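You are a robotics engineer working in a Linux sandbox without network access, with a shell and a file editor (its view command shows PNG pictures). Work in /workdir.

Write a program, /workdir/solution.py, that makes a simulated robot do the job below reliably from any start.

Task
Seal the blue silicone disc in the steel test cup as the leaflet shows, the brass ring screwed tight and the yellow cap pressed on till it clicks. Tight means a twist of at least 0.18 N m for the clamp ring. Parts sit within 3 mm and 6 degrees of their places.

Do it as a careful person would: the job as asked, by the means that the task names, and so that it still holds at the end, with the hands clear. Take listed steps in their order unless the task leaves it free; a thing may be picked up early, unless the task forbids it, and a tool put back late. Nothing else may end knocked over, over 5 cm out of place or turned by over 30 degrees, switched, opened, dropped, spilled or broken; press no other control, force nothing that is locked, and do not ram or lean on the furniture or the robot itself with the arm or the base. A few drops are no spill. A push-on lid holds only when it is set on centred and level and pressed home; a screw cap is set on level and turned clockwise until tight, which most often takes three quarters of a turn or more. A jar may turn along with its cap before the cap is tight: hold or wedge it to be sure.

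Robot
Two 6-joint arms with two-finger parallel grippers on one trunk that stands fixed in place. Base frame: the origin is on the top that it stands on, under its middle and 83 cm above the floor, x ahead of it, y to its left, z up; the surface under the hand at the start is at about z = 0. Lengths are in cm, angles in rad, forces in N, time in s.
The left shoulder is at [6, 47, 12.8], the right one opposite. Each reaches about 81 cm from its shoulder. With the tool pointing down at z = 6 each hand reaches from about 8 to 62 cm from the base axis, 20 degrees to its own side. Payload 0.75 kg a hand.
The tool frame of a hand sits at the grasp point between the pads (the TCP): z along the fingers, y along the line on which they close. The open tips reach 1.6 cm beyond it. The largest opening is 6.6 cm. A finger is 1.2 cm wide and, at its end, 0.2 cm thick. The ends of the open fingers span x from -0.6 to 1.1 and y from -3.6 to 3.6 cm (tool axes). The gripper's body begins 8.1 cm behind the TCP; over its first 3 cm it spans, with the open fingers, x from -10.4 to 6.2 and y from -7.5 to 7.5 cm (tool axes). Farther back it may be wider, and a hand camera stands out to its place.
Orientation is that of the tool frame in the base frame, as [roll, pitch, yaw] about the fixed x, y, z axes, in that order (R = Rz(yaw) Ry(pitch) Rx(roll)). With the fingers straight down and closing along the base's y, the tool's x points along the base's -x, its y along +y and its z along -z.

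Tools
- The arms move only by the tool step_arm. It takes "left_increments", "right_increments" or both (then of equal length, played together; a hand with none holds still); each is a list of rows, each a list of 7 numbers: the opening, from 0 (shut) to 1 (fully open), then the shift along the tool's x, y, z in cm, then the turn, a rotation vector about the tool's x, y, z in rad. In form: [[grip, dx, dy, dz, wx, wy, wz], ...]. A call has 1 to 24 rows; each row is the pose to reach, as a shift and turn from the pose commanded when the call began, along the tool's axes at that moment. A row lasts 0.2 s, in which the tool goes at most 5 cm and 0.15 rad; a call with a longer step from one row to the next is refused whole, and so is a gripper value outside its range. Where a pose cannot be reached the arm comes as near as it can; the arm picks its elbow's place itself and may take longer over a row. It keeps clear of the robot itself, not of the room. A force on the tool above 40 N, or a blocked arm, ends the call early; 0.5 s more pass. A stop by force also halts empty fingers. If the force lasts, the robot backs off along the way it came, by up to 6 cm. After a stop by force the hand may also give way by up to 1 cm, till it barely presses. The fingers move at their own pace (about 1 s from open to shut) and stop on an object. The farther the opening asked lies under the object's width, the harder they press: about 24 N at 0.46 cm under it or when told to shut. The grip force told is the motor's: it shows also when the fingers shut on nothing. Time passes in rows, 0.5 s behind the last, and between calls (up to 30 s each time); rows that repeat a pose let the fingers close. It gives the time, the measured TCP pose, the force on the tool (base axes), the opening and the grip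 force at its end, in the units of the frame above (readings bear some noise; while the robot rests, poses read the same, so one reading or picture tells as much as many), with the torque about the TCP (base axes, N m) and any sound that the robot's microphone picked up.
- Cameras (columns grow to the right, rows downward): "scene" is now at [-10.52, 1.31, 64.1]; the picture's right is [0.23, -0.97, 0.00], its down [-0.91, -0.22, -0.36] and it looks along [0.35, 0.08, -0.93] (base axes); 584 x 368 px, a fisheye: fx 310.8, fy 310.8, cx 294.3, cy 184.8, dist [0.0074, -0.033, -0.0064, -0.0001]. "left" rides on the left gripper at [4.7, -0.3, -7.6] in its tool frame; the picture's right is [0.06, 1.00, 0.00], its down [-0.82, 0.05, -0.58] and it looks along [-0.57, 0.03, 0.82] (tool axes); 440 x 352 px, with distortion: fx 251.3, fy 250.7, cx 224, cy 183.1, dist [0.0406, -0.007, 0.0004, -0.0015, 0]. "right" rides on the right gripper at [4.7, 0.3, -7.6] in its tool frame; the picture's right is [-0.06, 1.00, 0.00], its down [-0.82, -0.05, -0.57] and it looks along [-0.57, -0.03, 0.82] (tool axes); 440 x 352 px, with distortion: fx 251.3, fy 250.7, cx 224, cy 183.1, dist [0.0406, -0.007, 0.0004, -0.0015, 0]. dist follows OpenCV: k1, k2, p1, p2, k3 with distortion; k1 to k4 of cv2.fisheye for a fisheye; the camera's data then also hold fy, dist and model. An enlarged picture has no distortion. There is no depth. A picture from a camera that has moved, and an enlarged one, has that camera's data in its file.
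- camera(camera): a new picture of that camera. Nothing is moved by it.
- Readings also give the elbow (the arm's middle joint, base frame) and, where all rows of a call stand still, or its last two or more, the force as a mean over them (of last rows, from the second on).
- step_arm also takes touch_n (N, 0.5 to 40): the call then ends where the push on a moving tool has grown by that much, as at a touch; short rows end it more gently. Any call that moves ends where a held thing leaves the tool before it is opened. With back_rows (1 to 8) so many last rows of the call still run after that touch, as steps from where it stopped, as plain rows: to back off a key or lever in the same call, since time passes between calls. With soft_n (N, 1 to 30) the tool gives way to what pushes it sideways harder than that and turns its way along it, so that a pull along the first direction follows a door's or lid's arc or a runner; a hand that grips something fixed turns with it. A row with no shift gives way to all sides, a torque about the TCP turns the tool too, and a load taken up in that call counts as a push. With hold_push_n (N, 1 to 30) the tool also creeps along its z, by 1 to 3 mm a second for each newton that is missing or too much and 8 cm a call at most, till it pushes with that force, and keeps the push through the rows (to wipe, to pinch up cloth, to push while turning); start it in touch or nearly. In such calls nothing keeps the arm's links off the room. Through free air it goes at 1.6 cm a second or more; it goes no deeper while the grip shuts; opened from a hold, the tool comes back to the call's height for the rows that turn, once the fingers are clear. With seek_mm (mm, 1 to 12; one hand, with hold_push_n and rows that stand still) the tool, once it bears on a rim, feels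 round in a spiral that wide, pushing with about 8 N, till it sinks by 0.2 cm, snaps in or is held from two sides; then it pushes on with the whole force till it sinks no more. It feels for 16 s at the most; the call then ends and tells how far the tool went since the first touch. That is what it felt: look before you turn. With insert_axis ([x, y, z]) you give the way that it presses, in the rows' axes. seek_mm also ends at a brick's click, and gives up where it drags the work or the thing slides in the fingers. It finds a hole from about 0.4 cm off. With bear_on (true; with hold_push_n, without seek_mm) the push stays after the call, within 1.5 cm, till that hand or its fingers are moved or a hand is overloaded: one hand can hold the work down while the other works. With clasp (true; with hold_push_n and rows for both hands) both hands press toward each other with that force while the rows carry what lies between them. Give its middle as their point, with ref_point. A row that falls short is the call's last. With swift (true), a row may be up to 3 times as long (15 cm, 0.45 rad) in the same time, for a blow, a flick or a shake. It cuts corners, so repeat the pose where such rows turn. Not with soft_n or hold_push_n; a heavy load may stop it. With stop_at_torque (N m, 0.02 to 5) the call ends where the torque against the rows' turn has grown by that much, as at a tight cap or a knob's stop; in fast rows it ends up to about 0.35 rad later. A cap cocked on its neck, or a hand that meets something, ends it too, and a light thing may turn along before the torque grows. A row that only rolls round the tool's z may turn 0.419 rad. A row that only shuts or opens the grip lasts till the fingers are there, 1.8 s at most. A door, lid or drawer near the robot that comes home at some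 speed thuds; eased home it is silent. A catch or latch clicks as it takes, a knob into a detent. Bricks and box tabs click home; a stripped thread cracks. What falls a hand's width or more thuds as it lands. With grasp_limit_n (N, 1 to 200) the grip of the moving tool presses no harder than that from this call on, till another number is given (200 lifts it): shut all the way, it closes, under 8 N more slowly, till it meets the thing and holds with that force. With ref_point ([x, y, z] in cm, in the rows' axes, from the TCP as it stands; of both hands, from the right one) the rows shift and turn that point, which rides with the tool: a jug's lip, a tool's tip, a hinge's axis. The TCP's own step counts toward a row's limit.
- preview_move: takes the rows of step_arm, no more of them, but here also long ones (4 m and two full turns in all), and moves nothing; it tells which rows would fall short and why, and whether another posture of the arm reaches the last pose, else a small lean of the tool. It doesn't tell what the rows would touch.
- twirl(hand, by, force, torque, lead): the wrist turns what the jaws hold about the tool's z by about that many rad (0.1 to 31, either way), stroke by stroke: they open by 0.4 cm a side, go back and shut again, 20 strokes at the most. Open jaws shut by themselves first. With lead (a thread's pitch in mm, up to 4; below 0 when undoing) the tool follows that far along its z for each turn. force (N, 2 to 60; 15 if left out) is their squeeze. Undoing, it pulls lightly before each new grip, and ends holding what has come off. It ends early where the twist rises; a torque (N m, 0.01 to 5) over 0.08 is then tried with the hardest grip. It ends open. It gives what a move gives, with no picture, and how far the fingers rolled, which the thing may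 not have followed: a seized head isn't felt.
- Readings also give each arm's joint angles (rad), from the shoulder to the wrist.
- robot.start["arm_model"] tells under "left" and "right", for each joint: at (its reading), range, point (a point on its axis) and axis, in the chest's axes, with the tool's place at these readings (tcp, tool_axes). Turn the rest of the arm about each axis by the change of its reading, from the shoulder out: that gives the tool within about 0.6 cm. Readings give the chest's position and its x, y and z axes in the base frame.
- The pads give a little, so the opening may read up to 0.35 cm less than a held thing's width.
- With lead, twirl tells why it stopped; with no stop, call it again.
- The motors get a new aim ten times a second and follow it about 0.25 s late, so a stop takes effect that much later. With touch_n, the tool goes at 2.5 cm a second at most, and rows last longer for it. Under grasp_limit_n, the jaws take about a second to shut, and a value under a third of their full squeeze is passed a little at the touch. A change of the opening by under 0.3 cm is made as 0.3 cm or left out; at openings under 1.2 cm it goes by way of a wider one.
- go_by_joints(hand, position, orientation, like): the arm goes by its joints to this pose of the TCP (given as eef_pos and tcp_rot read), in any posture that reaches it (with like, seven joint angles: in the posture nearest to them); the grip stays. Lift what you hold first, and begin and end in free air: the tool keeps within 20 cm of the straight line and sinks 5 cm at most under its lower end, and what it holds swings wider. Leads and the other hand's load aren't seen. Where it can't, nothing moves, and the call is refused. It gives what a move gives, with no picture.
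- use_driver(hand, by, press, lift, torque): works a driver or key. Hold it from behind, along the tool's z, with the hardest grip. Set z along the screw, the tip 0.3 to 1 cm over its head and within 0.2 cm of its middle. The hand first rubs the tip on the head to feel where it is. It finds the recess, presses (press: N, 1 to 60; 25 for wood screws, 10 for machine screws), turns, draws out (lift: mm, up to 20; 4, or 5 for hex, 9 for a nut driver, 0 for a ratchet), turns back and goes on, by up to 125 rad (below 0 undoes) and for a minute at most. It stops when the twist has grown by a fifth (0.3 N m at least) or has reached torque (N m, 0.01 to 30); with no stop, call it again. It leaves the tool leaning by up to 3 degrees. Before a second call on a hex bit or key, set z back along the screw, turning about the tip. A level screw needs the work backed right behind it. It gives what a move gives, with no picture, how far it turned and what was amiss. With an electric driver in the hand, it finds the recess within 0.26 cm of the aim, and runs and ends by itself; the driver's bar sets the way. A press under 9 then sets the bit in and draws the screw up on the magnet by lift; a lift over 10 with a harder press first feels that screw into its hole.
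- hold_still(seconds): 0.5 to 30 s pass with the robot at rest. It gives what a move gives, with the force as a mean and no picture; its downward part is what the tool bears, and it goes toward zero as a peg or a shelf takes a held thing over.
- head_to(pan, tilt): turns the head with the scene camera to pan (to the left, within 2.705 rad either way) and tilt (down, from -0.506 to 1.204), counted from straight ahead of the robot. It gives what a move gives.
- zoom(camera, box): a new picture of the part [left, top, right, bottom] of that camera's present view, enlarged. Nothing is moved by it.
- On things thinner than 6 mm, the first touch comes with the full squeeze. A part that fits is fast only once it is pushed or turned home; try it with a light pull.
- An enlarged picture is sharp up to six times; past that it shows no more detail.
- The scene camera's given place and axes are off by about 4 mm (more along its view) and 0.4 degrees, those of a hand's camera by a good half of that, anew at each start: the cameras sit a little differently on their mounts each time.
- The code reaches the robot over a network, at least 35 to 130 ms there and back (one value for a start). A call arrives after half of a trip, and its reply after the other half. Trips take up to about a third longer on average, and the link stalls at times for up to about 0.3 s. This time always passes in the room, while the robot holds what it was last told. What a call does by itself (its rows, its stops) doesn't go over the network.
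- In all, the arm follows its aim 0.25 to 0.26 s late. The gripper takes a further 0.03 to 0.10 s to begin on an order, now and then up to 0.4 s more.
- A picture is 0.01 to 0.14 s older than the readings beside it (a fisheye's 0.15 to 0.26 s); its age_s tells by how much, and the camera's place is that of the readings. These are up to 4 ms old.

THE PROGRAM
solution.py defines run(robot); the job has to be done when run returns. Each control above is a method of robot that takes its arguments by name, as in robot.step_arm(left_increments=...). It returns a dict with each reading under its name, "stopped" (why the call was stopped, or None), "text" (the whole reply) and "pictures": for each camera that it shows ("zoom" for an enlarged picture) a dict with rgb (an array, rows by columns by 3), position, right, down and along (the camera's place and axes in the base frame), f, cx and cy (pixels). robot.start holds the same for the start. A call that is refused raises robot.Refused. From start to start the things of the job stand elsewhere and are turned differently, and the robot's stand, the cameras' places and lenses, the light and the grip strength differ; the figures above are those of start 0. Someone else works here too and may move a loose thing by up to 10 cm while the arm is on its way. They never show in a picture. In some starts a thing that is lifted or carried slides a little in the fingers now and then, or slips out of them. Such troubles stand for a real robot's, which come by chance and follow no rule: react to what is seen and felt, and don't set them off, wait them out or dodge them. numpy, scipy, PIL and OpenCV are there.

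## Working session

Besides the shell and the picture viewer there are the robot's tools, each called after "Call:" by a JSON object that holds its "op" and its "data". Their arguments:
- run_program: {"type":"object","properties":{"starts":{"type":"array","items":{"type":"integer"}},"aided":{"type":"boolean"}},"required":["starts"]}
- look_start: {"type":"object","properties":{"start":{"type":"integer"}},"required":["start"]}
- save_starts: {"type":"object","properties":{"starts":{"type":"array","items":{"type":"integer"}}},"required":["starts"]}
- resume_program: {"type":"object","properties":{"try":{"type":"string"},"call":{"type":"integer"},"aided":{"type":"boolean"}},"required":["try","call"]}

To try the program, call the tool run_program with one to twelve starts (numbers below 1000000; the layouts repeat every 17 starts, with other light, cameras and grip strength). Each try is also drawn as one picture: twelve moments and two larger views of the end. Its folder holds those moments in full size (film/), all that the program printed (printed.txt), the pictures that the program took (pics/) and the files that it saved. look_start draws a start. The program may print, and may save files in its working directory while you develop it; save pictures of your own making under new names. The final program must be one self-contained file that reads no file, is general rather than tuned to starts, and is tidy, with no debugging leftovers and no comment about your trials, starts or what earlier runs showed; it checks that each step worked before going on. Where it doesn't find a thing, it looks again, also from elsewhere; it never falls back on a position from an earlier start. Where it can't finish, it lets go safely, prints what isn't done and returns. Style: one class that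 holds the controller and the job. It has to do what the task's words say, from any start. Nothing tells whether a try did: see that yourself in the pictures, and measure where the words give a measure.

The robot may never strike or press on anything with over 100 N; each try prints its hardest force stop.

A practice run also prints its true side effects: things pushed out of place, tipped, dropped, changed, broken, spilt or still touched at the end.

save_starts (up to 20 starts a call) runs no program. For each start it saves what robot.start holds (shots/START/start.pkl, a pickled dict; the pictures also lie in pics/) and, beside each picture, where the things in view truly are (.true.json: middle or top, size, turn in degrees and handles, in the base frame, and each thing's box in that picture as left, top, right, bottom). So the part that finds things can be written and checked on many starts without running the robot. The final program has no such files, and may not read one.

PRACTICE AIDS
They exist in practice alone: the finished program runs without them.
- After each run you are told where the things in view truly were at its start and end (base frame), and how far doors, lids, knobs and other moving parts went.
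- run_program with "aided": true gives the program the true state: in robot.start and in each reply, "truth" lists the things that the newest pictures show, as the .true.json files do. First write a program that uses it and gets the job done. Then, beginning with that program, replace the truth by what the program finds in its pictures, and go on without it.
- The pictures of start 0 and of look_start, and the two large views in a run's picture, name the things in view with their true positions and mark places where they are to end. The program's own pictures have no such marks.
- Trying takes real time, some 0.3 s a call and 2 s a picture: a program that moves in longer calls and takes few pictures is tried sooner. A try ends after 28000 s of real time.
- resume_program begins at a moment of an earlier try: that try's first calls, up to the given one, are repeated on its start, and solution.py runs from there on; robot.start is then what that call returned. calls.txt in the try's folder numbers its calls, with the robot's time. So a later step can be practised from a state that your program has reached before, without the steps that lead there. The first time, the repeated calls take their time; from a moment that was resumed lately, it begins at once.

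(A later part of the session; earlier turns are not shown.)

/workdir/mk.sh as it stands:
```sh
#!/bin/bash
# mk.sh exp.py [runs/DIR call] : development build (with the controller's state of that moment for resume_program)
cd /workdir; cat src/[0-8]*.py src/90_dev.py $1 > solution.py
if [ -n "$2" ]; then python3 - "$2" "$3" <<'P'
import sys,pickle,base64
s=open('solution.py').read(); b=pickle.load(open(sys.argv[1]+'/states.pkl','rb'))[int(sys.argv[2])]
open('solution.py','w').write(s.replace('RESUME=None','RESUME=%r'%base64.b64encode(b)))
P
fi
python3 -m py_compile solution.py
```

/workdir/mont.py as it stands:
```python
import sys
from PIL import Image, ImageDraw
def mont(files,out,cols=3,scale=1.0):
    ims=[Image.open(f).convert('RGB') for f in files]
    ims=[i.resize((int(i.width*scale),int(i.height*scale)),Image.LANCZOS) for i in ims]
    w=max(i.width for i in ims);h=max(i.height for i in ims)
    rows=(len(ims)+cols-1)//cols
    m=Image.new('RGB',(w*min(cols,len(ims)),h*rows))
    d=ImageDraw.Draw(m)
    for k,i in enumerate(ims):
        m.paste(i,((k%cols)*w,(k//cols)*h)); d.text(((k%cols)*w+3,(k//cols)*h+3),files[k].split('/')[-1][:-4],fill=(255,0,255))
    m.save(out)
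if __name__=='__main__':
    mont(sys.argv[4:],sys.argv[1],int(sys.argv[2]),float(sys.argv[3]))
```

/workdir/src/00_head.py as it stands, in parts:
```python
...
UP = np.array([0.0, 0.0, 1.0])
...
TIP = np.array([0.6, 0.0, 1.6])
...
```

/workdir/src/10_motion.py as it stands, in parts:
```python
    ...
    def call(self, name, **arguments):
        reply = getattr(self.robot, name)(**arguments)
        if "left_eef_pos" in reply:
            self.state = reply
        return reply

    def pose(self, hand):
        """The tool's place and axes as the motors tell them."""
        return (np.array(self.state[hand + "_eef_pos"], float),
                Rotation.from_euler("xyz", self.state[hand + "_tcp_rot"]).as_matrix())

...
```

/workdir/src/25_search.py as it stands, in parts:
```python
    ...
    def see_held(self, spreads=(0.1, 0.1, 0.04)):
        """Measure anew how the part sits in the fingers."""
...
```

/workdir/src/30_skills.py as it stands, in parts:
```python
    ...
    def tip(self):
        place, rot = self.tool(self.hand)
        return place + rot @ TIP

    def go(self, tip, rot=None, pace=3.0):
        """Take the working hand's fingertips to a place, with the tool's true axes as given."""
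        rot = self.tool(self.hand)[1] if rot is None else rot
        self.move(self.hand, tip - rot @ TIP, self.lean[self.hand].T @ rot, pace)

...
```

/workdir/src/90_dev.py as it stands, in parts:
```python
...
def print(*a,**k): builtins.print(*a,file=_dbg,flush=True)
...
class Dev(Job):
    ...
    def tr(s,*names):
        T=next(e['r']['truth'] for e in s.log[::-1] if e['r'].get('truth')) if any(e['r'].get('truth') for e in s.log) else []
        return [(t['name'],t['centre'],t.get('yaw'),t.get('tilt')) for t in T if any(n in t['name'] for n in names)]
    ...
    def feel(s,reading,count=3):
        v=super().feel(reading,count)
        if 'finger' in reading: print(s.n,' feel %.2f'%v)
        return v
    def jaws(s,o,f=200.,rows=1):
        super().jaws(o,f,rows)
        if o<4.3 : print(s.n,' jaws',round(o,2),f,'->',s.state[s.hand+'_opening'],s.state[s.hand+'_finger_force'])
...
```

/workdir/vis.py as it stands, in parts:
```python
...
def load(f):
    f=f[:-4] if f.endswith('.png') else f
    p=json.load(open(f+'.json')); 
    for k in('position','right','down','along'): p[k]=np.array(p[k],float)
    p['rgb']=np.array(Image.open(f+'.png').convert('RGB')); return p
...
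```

```bash
cd /workdir; cat > lg.sh <<'E'
#!/bin/bash
# lg.sh run [from to]: compact log
sed -E 's/\[ +/[/g; s/ +\]/]/g; s/  +/ /g; s/; the commanded pose.*//' runs/$1/dbg.txt | awk -v a=${2:-0} -v b=${3:-9999} '{ if ($1 ~ /^[0-9]+$/) n=$1; if (n>=a && n<=b) print }' | cut -c1-${W:-170}
E
chmod +x lg.sh; ./lg.sh 040_start28 | grep -v " feel\| jaws" | awk '{ if ($4=="OK"||$5=="OK"||$4=="NO"||$5=="NO") {sub(/ at \[.*d \[/," d[");} print}'
```

```text
0 ===== capsule
6 FIND cup [9.72 2.01 4.4]
6 SPOT [18. -4.4 4.4]
14 FIND cup [9.75 2.1 4.4]
16 18s cup OK q0.93 s1.00 tool [0.28 -0.33 4.05] tilt [-0.7 -0.2] d[-0.25 -0.36 -0.24]
18 21s cup OK q0.90 s1.00 tool [-0.2 0.04 2.37] tilt [0. -0.] d[-0.01 0.02 -0.01]
20 23s cup OK q0.90 s1.00 tool [-0.14 -0.1 3.6] tilt [0. 0.] d[0.03 -0.02 0.01]
22 25s cup OK q0.89 s1.00 tool [-0.04 -0.06 0.88] tilt [-0.2 -0.] d[-0.01 -0. -0.01]
26 30s cup OK q0.81 s0.77 tool [0.02 -0.02 -2.35] tilt [-0.2 -0.1] d[0.01 0.02 -0.02]
29 35s cup OK q0.78 s0.58 tool [0.02 0.01 -2.35] tilt [-0.2 -0.4] d[0. 0.01 -0.]
33 42s cup OK q0.83 s0.57 tool [0.02 0.01 -2.35] tilt [-0.3 0.1] d[0. -0. 0.]
41 FIND capsule [30.69 11.91 2.8]
41 FIND cup [18.08 -4.26 4.4]
43 62s cup OK q0.89 s1.00 tool [-0.07 -0.24 3.92] tilt [0.1 0.] d[-0.05 -0.06 -0.01]
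45 65s cup OK q0.82 s1.00 tool [-0.21 0.26 2.18] tilt [0. -0.1] d[-0.01 -0.01 0.02]
47 68s capsule OK q0.77 s1.00 tool [-0.34 -0.03 3.9] tilt [-0.3 -0.2] d[0.29 -0.03 -0.03]
49 71s capsule OK q0.78 s1.00 tool [0.1 0.05 0.84] tilt [-0.1 -0.2] d[0.01 0.03 0.]
51 73s capsule OK q0.82 s1.00 tool [-0.03 -0.03 -0.68] tilt [0.1 -0.2] d[-0.03 -0.03 0.]
54 78s capsule OK q0.84 s0.80 tool [-0.08 0.01 -0.78] tilt [-0.2 -0.2] d[0.08 0.01 0.02]
57 84s capsule OK q0.79 s0.80 tool [-0.08 0.01 -0.77] tilt [-0.8 -0.8] d[0.01 -0. -0.01]
57 84s cup OK q0.91 s0.70 tool [-0.16 -0.19 3.44] tilt [-0. -0.] d[-0. -0.01 -0.03]
65 95s capsule OK q0.79 s0.80 tool [-0.07 0.01 -0.79] tilt [0.1 -0.7] d[-0.01 -0. 0.01]
65 95s cup OK q0.92 s0.73 tool [-0.12 0.06 0.21] tilt [0. 0.] d[0.01 0.01 0.]
69 100s cup OK q0.94 s1.00 tool [0.11 -0.11 2.13] tilt [-0. -0.] d[-0. -0.02 0.02]
69 100s capsule OK q0.81 s1.00 tool [0.17 -0.09 3.75] tilt [-1.6 0.2] d[-0.06 0.02 -0.22]
TRUTH [('test cup', [18.0, -4.6, 2.2], 122.0, 0), ('desiccant capsule', [17.9, -4.6, 2.0], -103.0, 0)]
69 ===== gasket
69 FIND gasket [23.58 14.31 1.8]
72 106s gasket OK q0.99 s1.00 tool [-0.31 -0.05 3.88] tilt [-0.2 -0.] d[0.26 0.02 0.]
74 108s gasket OK q0.94 s1.00 tool [-0. 0.02 0.82] tilt [-0.1 -0.2] d[0.01 0.03 0.]
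80 115s gasket OK q0.86 s1.00 tool [0.02 -0.03 -0.46] tilt [0.2 -0.1] d[0.03 -0.02 0.01]
87 122s gasket OK q0.74 s0.83 tool [0.05 0. -0.35] tilt [1.2 -0.9] d[0.04 0. 0.01]
90 128s gasket OK q0.75 s0.83 tool [0.08 0. -0.36] tilt [-0.4 -1.1] d[-0.03 -0. 0.01]
90 128s cup OK q0.92 s0.60 tool [0.24 0.04 1.84] tilt [-0. -0.] d[-0.01 -0. -0.]
98 139s gasket OK q0.65 s0.85 tool [0.16 -0.03 -0.35] tilt [-0.8 -2.7] d[-0.08 -0.03 -0.01]
98 139s cup OK q0.84 s0.49 tool [0.04 -0.03 0.08] tilt [-0.1 -0.] d[0.02 0.02 0.]
103 145s gasket OK q0.76 s0.83 tool [0.07 0. -0.29] tilt [0.1 -1.5] d[0.08 0.04 -0.06]
103 145s cup OK q0.84 s0.57 tool [0.15 0.02 0.25] tilt [0. -0.] d[-0.02 0.02 -0.]
107 150s cup OK q0.93 s1.00 tool [0.04 -0.02 2.39] tilt [-0. 0.] d[-0.01 -0.03 0.]
107 150s gasket OK q0.69 s1.00 tool [0.05 -0.02 2.49] tilt [-0. -0.1] d[-0.01 -0. 0.81]
NOT SEATED
TRUTH [('test cup', [18.0, -4.6, 2.2], 122.0, 0), ('flat gasket', [18.0, -4.6, 3.4], -108.0, 0), ('flat gasket', [28.2, 4.0, 1.7], -109.0, 0)]
107 ===== disc
107 FIND disc [21.05 6.74 1.8]
110 154s disc OK q0.97 s1.00 tool [-0.25 0. 4.03] tilt [0. -0.1] d[0.16 0.02 -0.04]
112 156s disc OK q0.91 s1.00 tool [-0.08 0.12 0.72] tilt [-0.1 -0.] d[-0.01 0.02 0.03]
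116 161s disc OK q0.77 s1.00 tool [0. 0.02 -0.33] tilt [-0.4 -0.1] d[0.01 -0.01 0.]
119 166s disc OK q0.95 s0.78 tool [0. 0.01 -0.33] tilt [-0.3 -0.1] d[-0.01 0.01 0.01]
122 171s disc OK q0.86 s0.77 tool [0.03 0.01 -0.36] tilt [-1.3 -0.4] d[-0.03 -0. 0.03]
122 171s cup OK q0.86 s0.59 tool [0.07 0.17 1.95] tilt [-0. -0.] d[0. 0. 0.]
129 180s disc OK q0.92 s0.77 tool [0.04 0. -0.36] tilt [-1.7 -0.8] d[-0.01 -0. -0.]
129 180s cup OK q0.77 s0.54 tool [0.02 -0.01 0.15] tilt [-0. 0.] d[0.02 0.02 -0.01]
133 185s cup OK q0.88 s1.00 tool [0. 0.02 2.04] tilt [0. -0.] d[-0.04 -0.01 -0.01]
133 185s disc OK q0.97 s1.00 tool [0.07 0.01 2.07] tilt [-1.2 -0.2] d[-0.06 -0.01 0.67]
NOT SEATED
TRUTH [('test cup', [18.0, -4.6, 2.2], 122.0, 0), ('silicone disc', [18.1, -4.6, 3.6], -109.0, 0)]
133 ===== gasket
133 FIND gasket [28.04 4.29 1.8]
136 190s gasket OK q0.96 s1.00 tool [-0.51 0.01 3.87] tilt [-0.2 -0.] d[0.24 0.04 -0.04]
138 192s gasket OK q0.92 s1.00 tool [-0.09 0.03 0.76] tilt [-0.2 -0.1] d[0.01 -0. -0.02]
141 195s gasket OK q0.83 s1.00 tool [-0.04 -0.06 -0.42] tilt [0.1 -0.2] d[0.01 0. 0.04]
148 201s gasket OK q0.74 s0.83 tool [-0.05 0.01 -0.38] tilt [0.4 -0.4] d[-0. 0.01 0.]
151 207s gasket OK q0.73 s0.83 tool [-0.02 0. -0.4] tilt [-0.8 0.1] d[-0.03 -0.01 0.01]
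151 207s cup OK q0.93 s0.59 tool [-0. 0.27 2.21] tilt [-0. -0.] d[0.04 -0.01 0.03]
156 213s gasket OK q0.75 s0.83 tool [-0.03 -0. -0.4] tilt [-0.5 -0.8] d[0.01 -0. 0.]
156 213s cup OK q0.84 s0.55 tool [-0.01 0.03 0.13] tilt [-0.1 -0.] d[0. -0. -0.01]
160 218s cup OK q0.89 s1.00 tool [-0.02 0.06 1.85] tilt [0. 0.1] d[-0.02 -0.02 0.]
160 218s gasket OK q0.70 s1.00 tool [0.05 0.02 2.02] tilt [-5.5 -1.4] d[-0.07 -0.04 0.32]
NOT SEATED
TRUTH [('test cup', [18.0, -4.6, 2.2], 122.0, 0), ('flat gasket', [18.0, -4.6, 3.4], -108.0, 0), ('flat gasket', [18.0, -4.6, 3.8], -109.0, 0)]
160 ===== slip ring
160 FIND slip ring [21.91 -15.43 2.3]
169 FIND cup [18.02 -4.11 4.4]
171 233s cup OK q0.90 s0.91 tool [1.02 0.71 3.8] tilt [-0.1 -2.6] d[-0.87 0.69 0.02]
173 236s cup OK q0.91 s1.00 tool [-0. 0.03 2.18] tilt [0.1 0.] d[-0.03 -0.02 0.05]
175 239s slip ring OK q0.91 s1.00 tool [-0.22 -0.03 4.3] tilt [-0.3 0.1] d[0.2 -0.01 -0.]
177 241s slip ring OK q0.91 s1.00 tool [0.11 0.22 0.77] tilt [-0.5 0.1] d[-0.03 0.02 -0.01]
179 243s slip ring OK q0.89 s1.00 tool [-0.01 0.03 -0.61] tilt [-0.6 0.1] d[-0.02 -0.02 0.02]
182 248s slip ring OK q0.87 s0.90 tool [0.04 -0. -0.6] tilt [-0.8 -0.2] d[-0.04 -0. -0.]
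185 253s slip ring OK q0.95 s0.90 tool [0.05 -0.01 -0.58] tilt [-0.8 -0.1] d[-0.01 -0. -0.02]
185 253s cup OK q0.93 s0.57 tool [0.04 0.11 1.99] tilt [-0. -0.] d[0.03 -0. 0.01]
195 266s slip ring OK q0.94 s0.90 tool [0.05 -0.01 -0.58] tilt [-0.2 -0.3] d[-0. -0. 0.01]
195 266s cup OK q0.95 s0.52 tool [0.06 -0.05 0.19] tilt [0. 0.] d[-0.03 0. -0.01]
199 271s cup OK q0.94 s1.00 tool [-0.06 -0.02 2.09] tilt [0. -0.1] d[0.02 0.02 0.02]
199 271s slip ring OK q0.93 s1.00 tool [-0.06 -0.03 1.92] tilt [-0.4 0.] d[0. -0.01 0.01]
TRUTH [('test cup', [18.0, -4.6, 2.2], 122.0, 0), ('slip ring', [18.0, -4.6, 4.2], -77.0, 0)]
199 ===== clamp ring
199 FIND clamp ring [36.36 -23.73 2.7]
201 277s clamp ring OK q0.89 s1.00 tool [-1.08 -0.96 4.03] tilt [8.6 1.] d[0.87 -0.61 0.09]
203 280s clamp ring OK q0.88 s1.00 tool [0.05 -0.05 1.78] tilt [8.4 1.3] d[0.01 0.04 -0.11]
205 282s clamp ring OK q0.87 s0.99 tool [0.03 0.07 0.71] tilt [8.3 1.4] d[-0.01 -0.04 -0.01]
207 285s clamp ring OK q0.91 s0.95 tool [-0.38 0.1 -0.71] tilt [8.3 1.4] d[-0.05 0.01 0.]
210 289s clamp ring OK q0.92 s0.80 tool [-0.38 -0.01 -0.7] tilt [8.1 1.1] d[-0.01 -0.01 0.01]
213 297s clamp ring OK q0.75 s0.79 tool [-0.38 -0.01 -0.71] tilt [-0.6 0.5] d[-0. 0. 0.01]
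213 297s cup OK q0.96 s0.45 tool [-0.08 0.07 3.59] tilt [0. 0.] d[-0.04 -0.05 0.]
223 310s clamp ring OK q0.86 s0.79 tool [-0.38 -0.01 -0.71] tilt [-0.1 0.2] d[-0. -0. -0.]
223 310s cup NO q0.72 s0.19 tool [-0.4 0.07 2.07] tilt [0. -0.] d[0.02 0.04 0.]
STROKE 1.6994349358501395 0.11333333333333333 [1.6, 3.8, 14.0]
235 328s clamp ring OK q0.89 s1.00 tool [-0.51 0.09 0.33] tilt [-0.1 0.] d[0.1 0.14 -0.08]
RING over rim [0.33 0.23 1.93]
STROKE 5.880233394961079 0.15 [-0.2, 2.6, 11.6]
247 351s clamp ring OK q0.87 s1.00 tool [-0.46 0.08 0.43] tilt [-0.1 0.1] d[0.07 -0.02 -0.32]
RING over rim [0.34 0.13 1.72]
STROKE 5.886386414899108 0.09666666666666668 [0.8, 2.2, 12.0]
260 374s clamp ring OK q0.88 s1.00 tool [-0.48 0.05 0.33] tilt [-0.1 0.1] d[0.1 0.12 -0.2]
RING over rim [0.36 0.12 1.55]
264 STOPPED stopped in row 24 (right hand): the torque grew by the amount asked
STROKE 5.874424085005124 -0.0033333333333333335 [0.8, 1.2, 1.8]
CONFIRM 0.33666666666666667 [np.float64(0.11333333333333333), np.float64(0.15), np.float64(0.09666666666666668)] [-0.9, -1.9, 24.4]
278 407s clamp ring OK q0.84 s1.00 tool [-0.13 -0.16 2.1] tilt [-0.2 0.] d[0.05 -0.13 -0.04]
TRUTH [('test cup', [18.0, -4.9, 2.2], 98.0, 0), ('clamp ring', [18.0, -4.9, 4.6], -83.0, 0)]
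278 ===== cap
278 FIND cap [24.96 -26.77 1.6]
281 414s cap OK q0.73 s1.00 tool [-0.43 -0.1 3.5] tilt [-1.3 0.6] d[0.33 -0.25 0.43]
283 416s cap OK q0.64 s1.00 tool [-0.16 0.05 1.63] tilt [-1.1 0.9] d[0.02 0.02 -0.03]
285 418s cap OK q0.74 s1.00 tool [0.12 -0.1 0.84] tilt [-1.1 1.1] d[-0.04 0.01 -0.03]
287 420s cap OK q0.78 s1.00 tool [0.06 0.01 -0.72] tilt [-0.9 0.6] d[0.02 0.02 -0.]
290 425s cap OK q0.76 s0.80 tool [0.06 0. -0.73] tilt [-0.9 1.1] d[-0. 0. 0.02]
293 433s cap OK q0.76 s0.80 tool [0.07 0. -0.77] tilt [-1.5 1.5] d[-0.01 0. 0.04]
293 433s clamp ring NO q0.98 s0.16 tool [-0.06 0.34 2.33] tilt [0. 0.] d[0.01 0.01 0.]
SETBACK the clamp ring is not where it was seen
298 FIND clamp ring [17.9 -4.58 5.8]
301 446s cap OK q0.77 s0.80 tool [0.06 -0. -0.77] tilt [-1.6 1.4] d[0. -0. -0.01]
301 446s clamp ring NO q0.10 s0.47 tool [0.85 0.66 2.32] tilt [0. -0.] d[-0.88 0.64 -0.02]
SETBACK the clamp ring is not where it was seen
306 FIND clamp ring [17.9 -4.58 5.8]
309 459s cap OK q0.79 s0.80 tool [0.07 -0. -0.75] tilt [-1.5 0.8] d[-0. 0. -0.01]
309 459s clamp ring NO q0.91 s0.20 tool [0.07 0.03 2.5] tilt [-0. 0.] d[0.08 0.18 0.02]
SETBACK the clamp ring is not where it was seen
314 FIND clamp ring [17.9 -4.58 5.8]
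317 472s cap OK q0.74 s0.80 tool [0.06 0. -0.75] tilt [-1.5 0.7] d[0. 0. -0.]
317 472s clamp ring NO q0.95 s0.19 tool [0.04 0.07 2.5] tilt [0. 0.] d[0.08 0.19 0.03]
SETBACK the clamp ring is not where it was seen
322 FIND clamp ring [17.9 -4.58 5.8]
325 484s cap OK q0.70 s0.79 tool [0.08 0. -0.76] tilt [-1.3 1.] d[-0.01 0. 0.01]
325 484s clamp ring NO q0.89 s0.22 tool [0.06 0.35 2.46] tilt [0. -0.] d[0.11 0.17 0.01]
SETBACK the clamp ring is not where it was seen
330 FIND clamp ring [17.9 -4.58 5.8]
333 497s cap OK q0.78 s0.79 tool [0.07 0. -0.75] tilt [-1.5 0.6] d[0. -0. -0.01]
333 497s clamp ring NO q0.11 s0.47 tool [0.98 0.37 2.54] tilt [0. 0.] d[-1.02 0.54 0.01]
SETBACK the clamp ring is not where it was seen
Not fitted: cap (the clamp ring is not where it was seen).
```

```bash
cd /workdir && cat > lg.sh <<'E'
#!/bin/bash
# lg.sh run [from to]: compact log
sed -E 's/\[ +/[/g; s/ +\]/]/g; s/  +/ /g; s/; the commanded pose.*//; s/ at \[[^]]*\] d / d/; s/np.float64//g; s/([0-9]\.[0-9]{2})[0-9]+/\1/g' runs/$1/dbg.txt | awk -v a=${2:-0} -v b=${3:-9999} '{ if ($1 ~ /^[0-9]+$/) n=$1; if (n>=a && n<=b) print }' | cut -c1-${W:-170}
E
./lg.sh 040_start22 35 | head -90
```

```text
35 48s capsule OK q0.83 s0.81 tool [0.05 0.02 -0.74] tilt [-1.3 -0.7] d[-0. 0. 0.]
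35 48s cup OK q0.91 s0.74 tool [0.58 -0.23 3.19] tilt [0. 0.] d[-0.02 -0.04 -0.02]
39 54s capsule OK q0.79 s0.81 tool [0.06 0.02 -0.75] tilt [-0.6 -0.3] d[-0. -0. 0.01]
39 54s cup OK q0.94 s0.74 tool [0.04 0.11 0.2] tilt [0.1 0.] d[0.02 0.04 -0.01]
45 61s capsule OK q0.84 s0.81 tool [0.05 0.02 -0.75] tilt [-0.7 -0.6] d[0. -0. -0.]
45 61s cup OK q0.96 s0.74 tool [0.01 0.04 0.22] tilt [0. 0.] d[0.02 -0.01 0.01]
46 jaws 3.7 200.0 -> 3.67 0.0
49 65s cup OK q0.93 s1.00 tool [0.05 0.1 2.1] tilt [-0. 0.1] d[-0.02 0. 0.02]
49 65s capsule OK q0.77 s1.00 tool [0.05 0.14 3.7] tilt [-1. -0.] d[-0. 0.03 -0.21]
TRUTH [('test cup', [17.4, 2.8, 2.2], -23.0, 0), ('desiccant capsule', [17.4, 2.8, 2.0], -83.0, 0)]
49 ===== gasket
49 FIND gasket [29.77 17.89 1.8]
52 72s gasket OK q1.00 s1.00 tool [-0.25 0.07 3.83] tilt [-0.2 0.1] d[0.26 0.1 -0.03]
54 74s gasket OK q0.96 s1.00 tool [-0.24 0.03 0.8] tilt [-0.4 0.] d[0.03 0.03 0.01]
58 78s gasket OK q0.80 s1.00 tool [-0.05 0. -0.47] tilt [-0.2 -0.] d[-0.01 -0.02 0.03]
60 jaws 4.2 200.0 -> 4.18 0.0
62 jaws 4.16 200.0 -> 4.18 0.0
64 jaws 4.2 200.0 -> 4.18 0.0
66 jaws 4.16 200.0 -> 4.18 0.0
68 jaws 4.1 1.0 -> 4.15 2.1
72 93s gasket OK q0.85 s1.00 tool [-0.01 0.07 -0.36] tilt [-0.2 -0.1] d[0.05 0.02 -0.01]
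74 jaws 4.2 200.0 -> 4.2 0.8
77 feel 1.27
79 jaws 4.16 200.0 -> 4.2 0.1
82 feel 0.27
84 109s gasket OK q0.90 s0.83 tool [-0.08 0.01 -0.28] tilt [-0.5 0.2] d[-0.05 0.02 -0.03]
87 115s gasket NO q0.14 s0.90 tool [0.12 -0.21 -0.21] tilt [-1.5 0.1] d[-0.2 -0.22 -0.07]
87 115s gasket NO q0.39 s0.93 tool [0.7 -0.27 -0.1] tilt [8.1 5.8] d[-0.78 -0.28 -0.19]
SETBACK the gasket is not in the fingers
93 FIND cup [17.3 2.59 4.4]
93 FIND gasket [20.63 23.94 1.8]
101 FIND cup [17.34 2.76 4.4]
103 132s cup OK q0.92 s1.00 tool [0.07 -0.11 3.91] tilt [0. -0.] d[-0.01 0.01 -0.02]
105 135s cup OK q0.92 s1.00 tool [0.12 0.01 2.62] tilt [-0. 0.] d[-0. -0.02 0.01]
108 140s gasket OK q1.00 s1.00 tool [-0.44 0.15 4.2] tilt [-0.2 0.1] d[0.39 0.33 -0.05]
110 142s gasket OK q0.98 s1.00 tool [-0.09 0.13 0.73] tilt [-0.3 -0.] d[0.02 -0.01 0.04]
114 147s gasket OK q0.86 s1.00 tool [-0.05 0.06 -0.39] tilt [-0.3 -0.1] d[-0.01 0.04 -0.01]
116 jaws 4.2 200.0 -> 4.2 0.1
119 feel 0.20
121 jaws 4.16 200.0 -> 4.2 0.1
124 feel 0.23
126 162s gasket OK q0.82 s0.85 tool [0.1 0.01 -0.33] tilt [-0.8 0.3] d[0.03 0.01 0.06]
129 169s gasket NO q0.16 s0.85 tool [0.24 -0.1 -0.29] tilt [-1.2 -1.] d[-0.14 -0.11 -0.04]
129 169s gasket NO q0.42 s0.94 tool [0.87 -0.08 -0.13] tilt [3.3 12.3] d[-0.77 -0.09 -0.21]
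SETBACK the gasket is not in the fingers
135 FIND cup [17.19 2.68 4.4]
135 FIND gasket [21.06 24.09 1.8]
143 FIND cup [17.34 2.76 4.4]
145 186s cup OK q0.93 s1.00 tool [-0.04 0.21 4.37] tilt [0.1 -0.1] d[-0.04 0.02 0.01]
147 190s cup OK q0.92 s1.00 tool [-0.11 0.12 2.43] tilt [0. 0.] d[0.04 0.01 0.01]
150 194s gasket OK q0.61 s1.00 tool [-0.33 0.21 4.49] tilt [0.5 0.3] d[0.36 0.2 -0.29]
152 196s gasket OK q0.54 s1.00 tool [0.05 -0.37 0.73] tilt [1.1 0.6] d[0.05 0.02 0.02]
154 198s gasket OK q0.48 s1.00 tool [-0.01 -0.05 -0.42] tilt [0.5 0.3] d[-0. 0.01 -0.04]
156 jaws 4.2 200.0 -> 4.2 0.1
159 feel 0.03
161 jaws 4.16 200.0 -> 4.2 0.0
163 jaws 4.2 200.0 -> 4.2 0.1
166 feel 0.03
168 jaws 4.16 200.0 -> 4.2 0.0
170 jaws 4.1 1.0 -> 4.1 0.2
173 feel 0.50
175 218s gasket NO q0.26 s0.91 tool [0.01 0.26 0.17] tilt [2.4 0.4] d[0.09 0.25 -0.49]
175 218s gasket OK q0.65 s0.82 tool [-0.11 0.01 -0.6] tilt [18.3 2.1] d[0.16 -0.02 0.28]
178 225s gasket OK q0.71 s0.83 tool [-0.08 0.01 -0.65] tilt [-0. -1.] d[-0.04 0. 0.04]
178 225s cup OK q0.89 s0.62 tool [0.87 -0.42 1.67] tilt [-0.4 0.9] d[0.01 -0.01 -0.17]
184 232s gasket NO q0.34 s0.85 tool [0.1 -0.16 -0.4] tilt [7.5 0.5] d[-0.1 -0.15 -0.3]
184 232s gasket OK q0.56 s0.93 tool [0.3 -0.15 0.08] tilt [2.4 1.8] d[-0.14 -0.1 -0.82]
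SETBACK the gasket is not in the fingers
191 FIND cup [17.09 1.19 4.4]
199 FIND gasket [18.33 1.18 1.8]
199 FIND cup [17.24 1.11 4.4]
201 252s cup OK q0.92 s1.00 tool [0.56 -0.21 3.63] tilt [-0.1 0.] d[-0.02 0.14 -0.06]
203 256s cup OK q0.91 s1.00 tool [0.01 0.17 2.39] tilt [0. -0.] d[-0.01 0.07 0.04]
206 258s gasket OK q0.56 s1.00 tool [0.61 -0.02 4.85] tilt [0.1 0.] d[-0.57 -0.06 -0.91]
206 258s gasket NO q0.70 s1.00 tool [0.22 0.01 6.29] tilt [-4.8 4.9] d[-0.17 -0.03 -1.34]
208 263s gasket NO q0.46 s1.00 tool [-0.26 0.14 0.63] tilt [-0.6 0.2] d[0.19 0.12 0.38]
SETBACK the gasket is not where it was seen
215 FIND cup [17.13 1.09 4.4]
223 FIND gasket [18.33 1.18 1.8]
223 FIND cup [17.24 1.11 4.4]
225 283s cup OK q0.91 s1.00 tool [0.18 -0.41 3.97] tilt [-0. -0.] d[-0.02 0.01 -0.02]
227 286s cup OK q0.91 s1.00 tool [0.15 0.23 2.46] tilt [0.1 0.1] d[0. -0.01 -0.]
230 289s gasket OK q0.56 s1.00 tool [0.52 -0.2 5.] tilt [-0. 0.] d[-0.53 -0.08 -0.91]
230 289s gasket NO q0.65 s1.00 tool [-0.05 -0.19 6.31] tilt [1.5 1.3] d[0.03 -0.07 -1.21]
232 293s gasket NO q0.42 s1.00 tool [-0.14 0.12 0.58] tilt [-0.5 0.4] d[0.38 0.15 0.13]
SETBACK the gasket is not where it was seen
239 FIND cup [17.09 1.19 4.4]
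247 FIND gasket [18.29 1.27 1.8]
247 FIND cup [17.22 1.23 4.4]
249 313s cup OK q0.91 s1.00 tool [0.12 -0.24 4.] tilt [-0.1 -0.] d[0.03 -0.07 -0.]
```

```bash
cd /workdir && python3 mont.py pics/a.png 4 0.88 runs/040_start22/v{084,087,126,129,150,175,178,184}_gask.jpg runs/040_start28/v{107_gask,133_disc,160_gask,293_clam}.jpg; python3 - <<'E'
import pickle
L=pickle.load(open('/workdir/runs/040_start22/log.pkl','rb'))
for e in L:
    if 80<=e['n']<=87 or 122<=e['n']<=129 or 171<=e['n']<=184:
        r=e['r']; print(e['n'],e['name'],r.get('time'),r.get('left_eef_pos'),r.get('left_opening'),r.get('left_finger_force'),[(t['centre'],t.get('tilt'),t['yaw']) for t in r.get('truth',[]) if 'gasket' in t['name']] if e['name']=='zoom' else '')
E
```

```text
80 step_arm 105.5 [30.32, 17.82, 2.95] 4.2 0.3 
81 step_arm 106.3 [30.32, 17.82, 2.95] 4.2 0.2 
82 step_arm 107.0 [30.32, 17.82, 2.96] 4.2 0.3 
83 step_arm 108.6 [30.18, 17.85, 3.49] 4.2 0.1 
84 zoom None None None None [([21.1, 24.3, 1.7], 0, -78.0), ([29.9, 18.0, 2.2], 0, -80.0)]
85 step_arm 111.1 [30.09, 18.0, 7.8] 4.2 0.3 
86 step_arm 115.3 [17.76, 2.84, 7.91] 4.2 0.0 
87 zoom None None None None [([21.1, 24.3, 1.7], 0, -78.0), ([21.8, 8.1, 0.1], 0, -62.0)]
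122 step_arm 158.9 [21.46, 24.04, 2.99] 4.2 0.3 
123 step_arm 159.7 [21.46, 24.04, 2.99] 4.2 0.2 
124 step_arm 160.4 [21.47, 24.03, 2.99] 4.2 0.2 
125 step_arm 162.0 [21.66, 23.76, 3.79] 4.2 0.0 
126 zoom None None None None [([21.3, 23.9, 2.6], 0, -78.0), ([21.8, 8.1, 0.1], 0, -62.0)]
127 step_arm 164.5 [21.65, 23.79, 7.75] 4.2 0.0 
128 step_arm 168.7 [18.0, 2.65, 7.97] 4.2 0.0 
129 zoom None None None None [([21.4, 24.3, 1.7], 5, -75.0), ([21.8, 8.1, 0.1], 0, -62.0)]
171 step_arm 214.4 [21.86, 24.07, 2.67] 4.1 0.6 
172 step_arm 215.1 [21.86, 24.07, 2.68] 4.1 0.4 
173 step_arm 215.9 [21.85, 24.05, 2.68] 4.1 0.5 
174 step_arm 217.5 [21.91, 23.82, 3.26] 4.1 0.2 
175 zoom None None None None [([21.7, 23.9, 2.3], 20, -91.0), ([21.8, 8.1, 0.1], 0, -62.0)]
176 step_arm 220.5 [21.85, 23.85, 7.88] 4.1 0.1 
177 step_arm 224.7 [17.47, 2.78, 7.72] 4.1 0.3 
178 zoom None None None None [([17.6, 2.9, 6.9], 2, -82.0), ([21.8, 8.1, 0.1], 0, -62.0)]
179 step_arm 226.8 [17.4, 2.56, 6.41] 4.1 0.2 
180 step_arm 228.2 [17.35, 2.71, 6.27] 4.1 0.1 
181 step_arm 229.5 [17.32, 2.68, 6.03] 4.08 0.1 
182 step_arm 230.9 [17.32, 2.66, 6.03] 4.08 0.0 
183 step_arm 232.3 [17.31, 2.56, 6.03] 4.08 0.0 
184 zoom None None None None [([17.4, 2.6, 3.4], 0, -81.0), ([21.8, 8.1, 0.1], 0, -62.0)]
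```

View /workdir/pics/a.png

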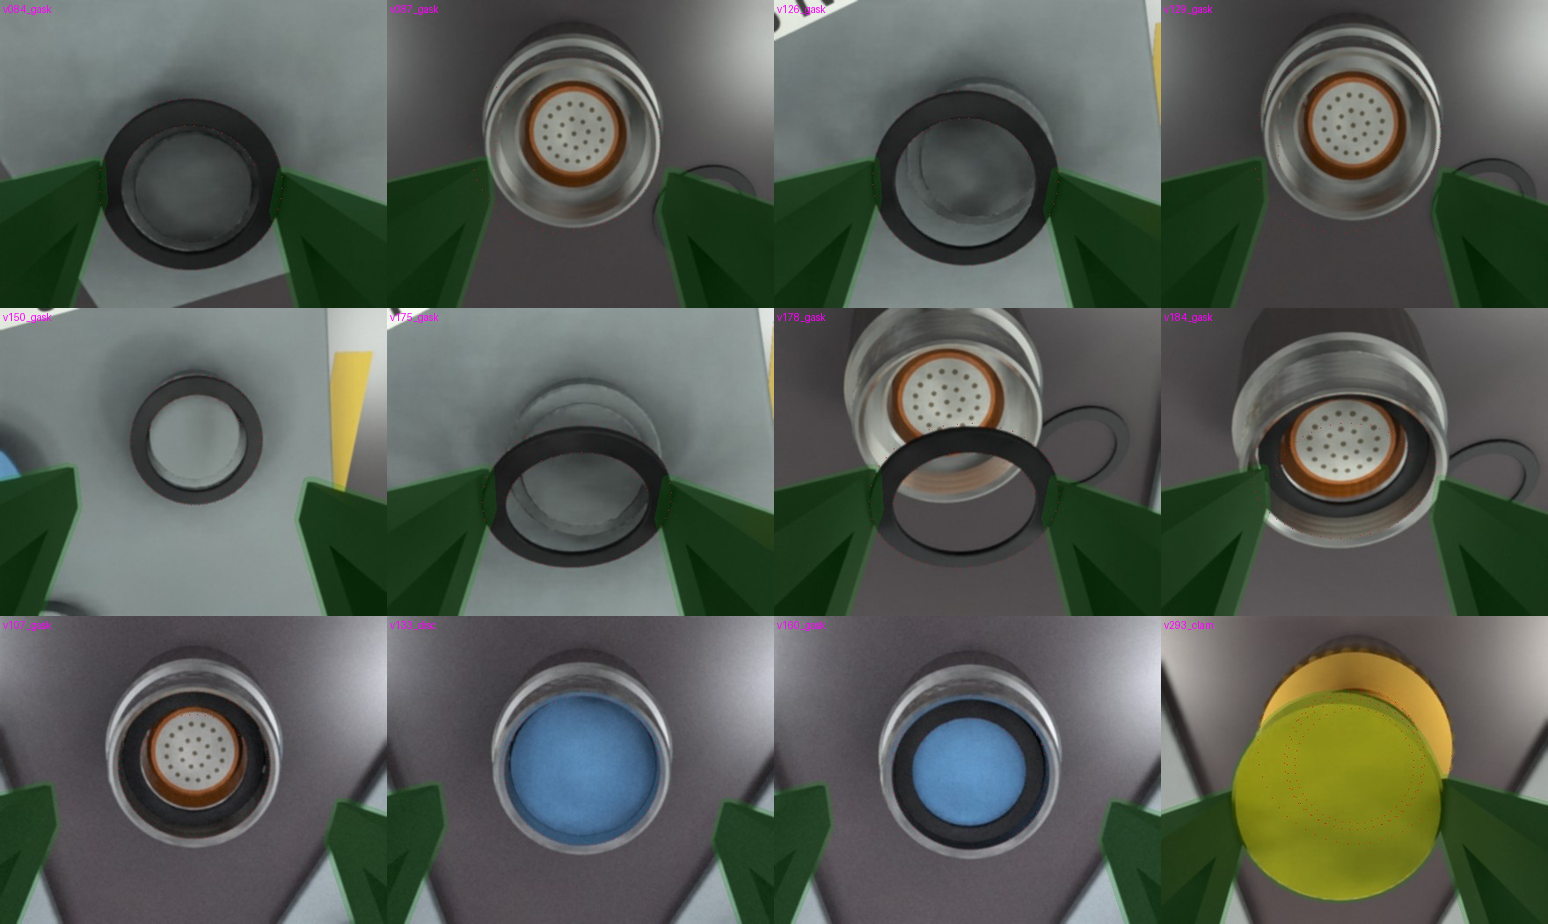

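```bash
cd /workdir; for r in 022_start12 023_start12 024_start12 025_start12 026_start12; do echo "## $r"; awk '/^def run/{f=1} f' runs/$r/solution.py | cut -c1-230 | tail -22; done; head -c 2500 runs/025_start12/printed.txt runs/025_start12/dbg.txt
```

```text
## 022_start12
    j.move('right',[22,-36,25],DOWN); j.move('left',[22,34,25],DOWN)
    T=j.call('camera',camera='scene')['truth']
    top=lambda n,k=0:[np.r_[t['centre'][:2],t['foot_top_z'][1]] for t in T if t['name']==n][k]
    h='left'; cup=top('desiccant capsule')
    j.go(h,cup+4*UP)
    v,f=j.see(h,'capsule',cup,UP,(.8,.4,.05)); j.level(h,v,f); off=f.centre-cup
    def series(tag,n=10):
        out=['%.2f/%.1f'%(j.state['left_opening'],j.state['left_finger_force'])]
        for _ in range(n):
            r=j.call('head_to',pan=0,tilt=1.2); out.append('%.2f/%.1f'%(j.state['left_opening'],j.state['left_finger_force']))
        print(tag,'%.1f'%j.state['time'],*out)
    for name,full,k in(('gasket','flat gasket',0),('disc','silicone disc',0)):
        g=top(full,k)+off; depth=.4
        j.grip[h]=.8; j.go(h,g+2*UP); v,f=j.see(h,name,g,UP,(.5,.3,.015))
        goal=f.centre-depth*UP
        j.go(h,goal,pace=.7); v,f=j.see(h,name,f.centre,UP,(.2,.1,.015)); goal=f.centre-depth*UP; j.settle(h,goal,.05,.06)
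        for w,force in((0,1),(0,1),(4.1,200),(4.0,200),(0,5),(0,200),(4.1,1),(0,1)):
            j.jaws(h,w,force,6); series(f'{name} w{w} f{force}')
            r=j.call('camera',camera='left'); print('   ',[(t['centre'],t['yaw']) for t in r['truth'] if t['name']==full])
            j.jaws(h,5,200)
        j.go(h,g+4*UP)
    j.save()
## 023_start12
        goal=f.centre-depth*UP
        j.go(h,goal,pace=.7); v,f=j.see(h,name,f.centre,UP,(.2,.1,.015)); c=f.centre
        for depth in (.85,.75,.65,.55,.45,.37,.3,.23,.16,.1,.05):
            j.settle(h,c-depth*UP,.1,.04,5)
            j.jaws(h,4.0,200,4); F=[j.state['left_finger_force']]
            for _ in range(2): j.send(h,[j.aim[h]]); F.append(j.state['left_finger_force'])
            print(name,'rel',c-j.tip(h),j.state['left_opening'],'%.1f'%np.mean(F))
            j.jaws(h,5,200,2)
        v,f=j.see(h,name,c,UP,(.2,.1,.015)); c=f.centre
        j.settle(h,c-.45*UP,.06,.06); j.jaws(h,4.0,200,4); p,R=j.tool(h); t0=j.tip(h)
        j.held[h]=SimpleNamespace(name=name,centre=R.T@(f.centre-p)*[1,0,1],normal=R.T@f.normal)
        j.see_held(h)
        if name=='gasket':
            for dx in(.3,.6,0):
                j.nudge(h,t0+[dx,0,0]-j.tip(h)); print('drag',j.tip(h)-t0,j.state['left_opening'],j.state['left_finger_force']); j.see_held(h)
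                r=j.call('camera',camera='left'); print('   ',[(t['name'][:5],t['centre'],t['yaw']) for t in r['truth']])
        else:
            for dz in(1,1,.1):
                j.nudge(h,t0+[0,0,dz]-j.tip(h)); j.call('hold_still',seconds=4); print('lift',j.tip(h)-t0,j.state['left_opening'],j.state['left_finger_force']); j.see_held(h)
        j.jaws(h,5,200,2); j.held[h]=None
        j.go(h,g+4*UP)
    j.save()
## 024_start12
    top=lambda n,k=0:[np.r_[t['centre'][:2],t['foot_top_z'][1]] for t in T if t['name']==n][k]
    h='left'; cup=top('desiccant capsule')
    j.go(h,cup+4*UP)
    v,f=j.see(h,'capsule',cup,UP,(.8,.4,.05)); j.level(h,v,f); off=f.centre-cup
    name='gasket'
    trials=[(0,0,0,0,3),(4,0,0,0,3),(-4,0,0,0,3),(0,20,0,0,3),(0,-20,0,0,3),(0,0,0,.45,3),(0,0,0,-.45,3),(0,0,6,0,3),(0,0,12,0,3),(0,0,0,0,200),(0,0,0,0,12),(0,0,0,0,1),(8,0,0,0,3),(0,0,0,.6,3),(0,0,0,-.6,3),(0,0,0,0,1)]
    for k,(roll,pitch,yaw,dx,force) in enumerate(trials):
        g0=top('flat gasket',k//8); g=g0+off; depth=.62
        Rt=turn(np.radians([0,0,yaw]))@turn(np.radians([roll,pitch,0]))@DOWN
        j.grip[h]=.8; j.go(h,g+1.5*UP,Rt); v,f=j.see(h,name,g,UP,(.5,.3,.03))
        if f.quality<.6: print('skip'); continue
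        if pitch: depth=.55
        j.go(h,f.centre-depth*UP+[dx,0,0],Rt,pace=.7); v,f=j.see(h,name,f.centre,UP,(.2,.1,.03)); j.settle(h,f.centre-depth*UP+[dx,0,0],.07,.07,7)
        j.jaws(h,0,force,8); p,R=j.tool(h); t0=j.tip(h)
        j.held[h]=SimpleNamespace(name=name,centre=R.T@(f.centre-p)*[1,0,1],normal=R.T@f.normal)
        yw=lambda r:[t['yaw'] for t in r['truth'] if t['name']=='flat gasket' and np.hypot(*(t['centre'][:2]-g0[:2]))<2]
        s0=(j.state['left_opening'],j.state['left_finger_force'],yw(j.state)); j.see_held(h); c0=j.held[h].centre
        j.nudge(h,np.array([0,0,.42])); up=j.tip(h)-t0; j.send(h,[j.aim[h]]*5); j.see_held(h,(.15,.2,.04)); j.send(h,[j.aim[h]])
        print('TRIAL',(roll,pitch,yaw,dx,force),'at',c0-TIP,'up',up,'slip',j.held[h].centre-c0,s0,(j.state['left_opening'],j.state['left_finger_force'],yw(j.state)))
        j.settle(h,t0+.15*UP,.07,.15,4)
        j.jaws(h,5.4,force); j.held[h]=None; j.go(h,t0+2.5*UP,Rt)
    j.save()
## 025_start12
    st=lambda:'%.2f/%.1f'%(j.state['left_opening'],j.state['left_finger_force'])
    out=[]
    for w in np.arange(4.05,4.26,.02):
        j.jaws(h,4.9,200,1); j.jaws(h,w,200,1); out.append('%.2f:'%w+st())
    print('FREE',*out)
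    j.go(h,cup+4*UP)
    v,f=j.see(h,'capsule',cup,UP,(.8,.4,.05)); j.level(h,v,f); off=f.centre-cup
    name='gasket'; g=top('flat gasket',0)+off; depth=.5
    j.grip[h]=.8; j.go(h,g+2*UP); v,f=j.see(h,name,g,UP,(.5,.3,.015))
    j.go(h,f.centre-depth*UP,pace=.7); v,f=j.see(h,name,f.centre,UP,(.2,.1,.015)); j.settle(h,f.centre-depth*UP,.06,.1)
    def more(n=2):
        o=[st()]
        for _ in range(n): j.send(h,[j.aim[h]]); o.append(st())
        return o
    for w0 in np.arange(4.5,4.75,.025):
        j.jaws(h,5.2,200,1); j.jaws(h,w0,200,1); s=st(); j.jaws(h,0,1,4); print('FROM %.3f'%w0,s,*more())
    for w in np.arange(4.08,4.23,.015):
        j.jaws(h,4.8,200,1); j.jaws(h,w,1,4); print('TO %.3f'%w,*more())
    for w in np.arange(4.12,4.23,.015):
        j.jaws(h,4.8,200,1); j.jaws(h,w,200,2); s=st(); j.jaws(h,0,1,4); print('TO+SHUT %.3f'%w,s,*more())
    j.jaws(h,5.2,200,1); j.go(h,g+4*UP)
    j.save()
## 026_start12
    import io,contextlib
    rng=np.random.default_rng(int(robot.start['left_eef_pos'][0]*100))
    for k in range(30):
        mode='SPQ'[k%3]; want=[0,11.25][k//3%2]
        with contextlib.redirect_stdout(io.StringIO()):
            y0=gyaw(); yaw=(y0+want+11.25)%22.5-11.25
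            rot=turn(UP*np.radians(yaw))@DOWN
            j.go(h,g-depth*UP,rot,pace=.7); v,f=j.see(h,name,g,UP,(.2,.1,.015)); g=f.centre
            if f.quality<.6: break
            j.settle(h,g-depth*UP,.07,.08)
            if mode=='S': j.jaws(h,4.58,200,1); j.jaws(h,0,1,4)
            if mode=='P': j.jaws(h,4.8,200,1); j.jaws(h,4.18,200,2)
            if mode=='Q': j.jaws(h,4.8,200,1); j.jaws(h,4.10,1,4)
            a=force(); v,f0=j.see(h,name,g,UP,(.2,.1,.015)); r0=rel(f0); z0=j.tip(h)[2]; y1=gyaw()
            j.go(h,j.tip(h)+.35*UP,rot,pace=.5); b=st(); dz=j.tip(h)[2]-z0
            v,f1=j.see(h,name,f0.centre+dz/2*UP,UP,(.2,.15,.03)); r1=rel(f1)
            j.call('hold_still',seconds=6); c=force(2)
            v,f2=j.see(h,name,f1.centre,UP,(.2,.15,.03)); r2=rel(f2); y2=gyaw()
            j.go(h,j.tip(h)-dz*UP,rot,pace=.5); j.jaws(h,5.2,200,2)
        print(k,mode,'rel %4.1f'%want,'dyaw %d %d'%(y1-y0,y2-y0),a,b,c,'d0 %.2f lift %.2f slip %.2f %.2f'%(-r0[2],dz,r1[2]-r0[2],r2[2]-r0[2]),'q %.2f %.2f'%(f1.quality,f2.quality),'tilt',np.degrees(f2.normal[:2]).round(0),'STOP'*a
    j.jaws(h,5.2,200,1); j.go(h,g+4*UP)
    j.save()
==> runs/025_start12/printed.txt <==
FREE 4.05:4.10/0.1 4.07:4.10/0.0 4.09:4.10/0.0 4.11:4.10/0.1 4.13:4.10/0.0 4.15:4.19/0.1 4.17:4.19/0.0 4.19:4.19/0.0 4.21:4.19/0.1 4.23:4.19/0.2 4.25:4.29/0.1
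  calibrate (np.float64(0.96875), array([-0.11,  0.05,  0.76]))
28 37s capsule in tool-TIP [-0.09 -0.15  4.02] tilt [-3.36  0.14] q 0.83 seen 1.00 at [31.04 19.16  2.38]
30 40s gasket in tool-TIP [ 0.34 -0.44  1.76] tilt [0.03 0.45] q 0.99 seen 1.00 at [23.03 18.85  1.57]
32 43s gasket in tool-TIP [-0.04 -0.17 -0.7 ] tilt [0.26 0.57] q 0.79 seen 1.00 at [23.03 18.79  1.59]
  settled 19,20 32,-18 15,5 8,1 6,1
FROM 4.500 4.51/0.0 4.19/2.2 4.19/2.3 4.19/2.0
FROM 4.525 4.58/0.1 4.16/3.2 4.16/3.4 4.16/3.7
FROM 4.550 4.58/0.0 4.19/0.4 4.19/0.9 4.19/1.0
FROM 4.575 4.58/0.1 4.16/2.7 4.16/3.2 4.16/3.4
FROM 4.600 4.58/0.0 4.19/0.7 4.19/1.1 4.19/1.0
FROM 4.625 4.58/0.1 4.16/3.4 4.16/3.8 4.16/3.3
FROM 4.650 4.67/0.0 4.16/3.7 4.16/3.7 4.16/3.3
FROM 4.675 4.67/0.0 4.16/3.5 4.16/3.3 4.16/3.2
FROM 4.700 4.67/0.1 4.16/3.2 4.16/3.5 4.16/3.3
FROM 4.725 4.77/0.1 4.16/3.5 4.16/2.7 4.16/3.3
TO 4.080 4.16/3.3 4.16/3.7 4.16/2.9
TO 4.095 4.16/3.3 4.16/3.2 4.16/3.1
TO 4.110 4.16/2.7 4.16/3.2 4.16/3.2
TO 4.125 4.16/3.3 4.16/3.3 4.16/3.2
TO 4.140 4.16/3.2 4.16/3.4 4.16/3.4
TO 4.155 4.16/3.6 4.16/3.0 4.16/3.3
TO 4.170 4.16/2.8 4.16/3.1 4.16/2.7
TO 4.185 4.16/3.5 4.16/3.2 4.16/3.3
TO 4.200 4.19/0.5 4.19/0.2 4.19/0.6
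TO 4.215 4.16/2.8 4.16/2.7 4.16/3.1
TO 4.230 4.16/3.3 4.16/2.7 4.16/2.7
132 STOPPED stopped in row 2 (left hand): the held thing left the tool; the commanded pose is now the measured one
TO+SHUT 4.120 4.06/30.7 4.16/3.6 4.16/3.3 4.16/3.2
TO+SHUT 4.135 4.19/0.3 4.19/0.2 4.19/0.7 4.19/0.8
TO+SHUT 4.150 4.19/0.5 4.16/2.7 4.16/2.9 4.16/3.5
TO+SHUT 4.165 4.16/0.1 4.16/2.4 4.16/3.0 4.16/1.9
TO+SHUT 4.180 4.16/0.8 4.16/1.2 4.16/1.1 4.16/1.1
TO+SHUT 4.195 4.19/0.8 4.16/3.2 4.16/2.8 4.16/3.0
TO+SHUT 4.210 4.26/0.2 4.16/3.7 4.16/3.6 4.16/3.2
TO+SHUT 4.225 4.26/0.0 4.16/3.9 4.16/3.6 4.16/3.6head: cannot open 'runs/025_start12/dbg.txt' for reading: No such file or directory
```

```bash
cd /workdir && cat > g1.py <<'E'
def main(j):
    h='left'
    def rep(tag):
        f=j.feel('finger_force',2); o=j.state['left_opening']
        try: j.see_held(); c=j.held.centre-TIP; n=j.held.normal
        except RuntimeError as e: print('LOST',tag,o,f,j.tr('gask')); raise
        print('REP',tag,o,'%.1f'%f,c,n,j.tr('gask'))
    rep('start')
    t=j.tip()
    for F in(1,2,4,8):
        j.jaws(0,F,4); rep('limit %d'%F)
        j.call('hold_still',seconds=8); rep('wait')
        j.go(t+1*UP); j.go(t); rep('moved')
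E
./mk.sh g1.py runs/040_start22 84
```

```text
(no output)
```

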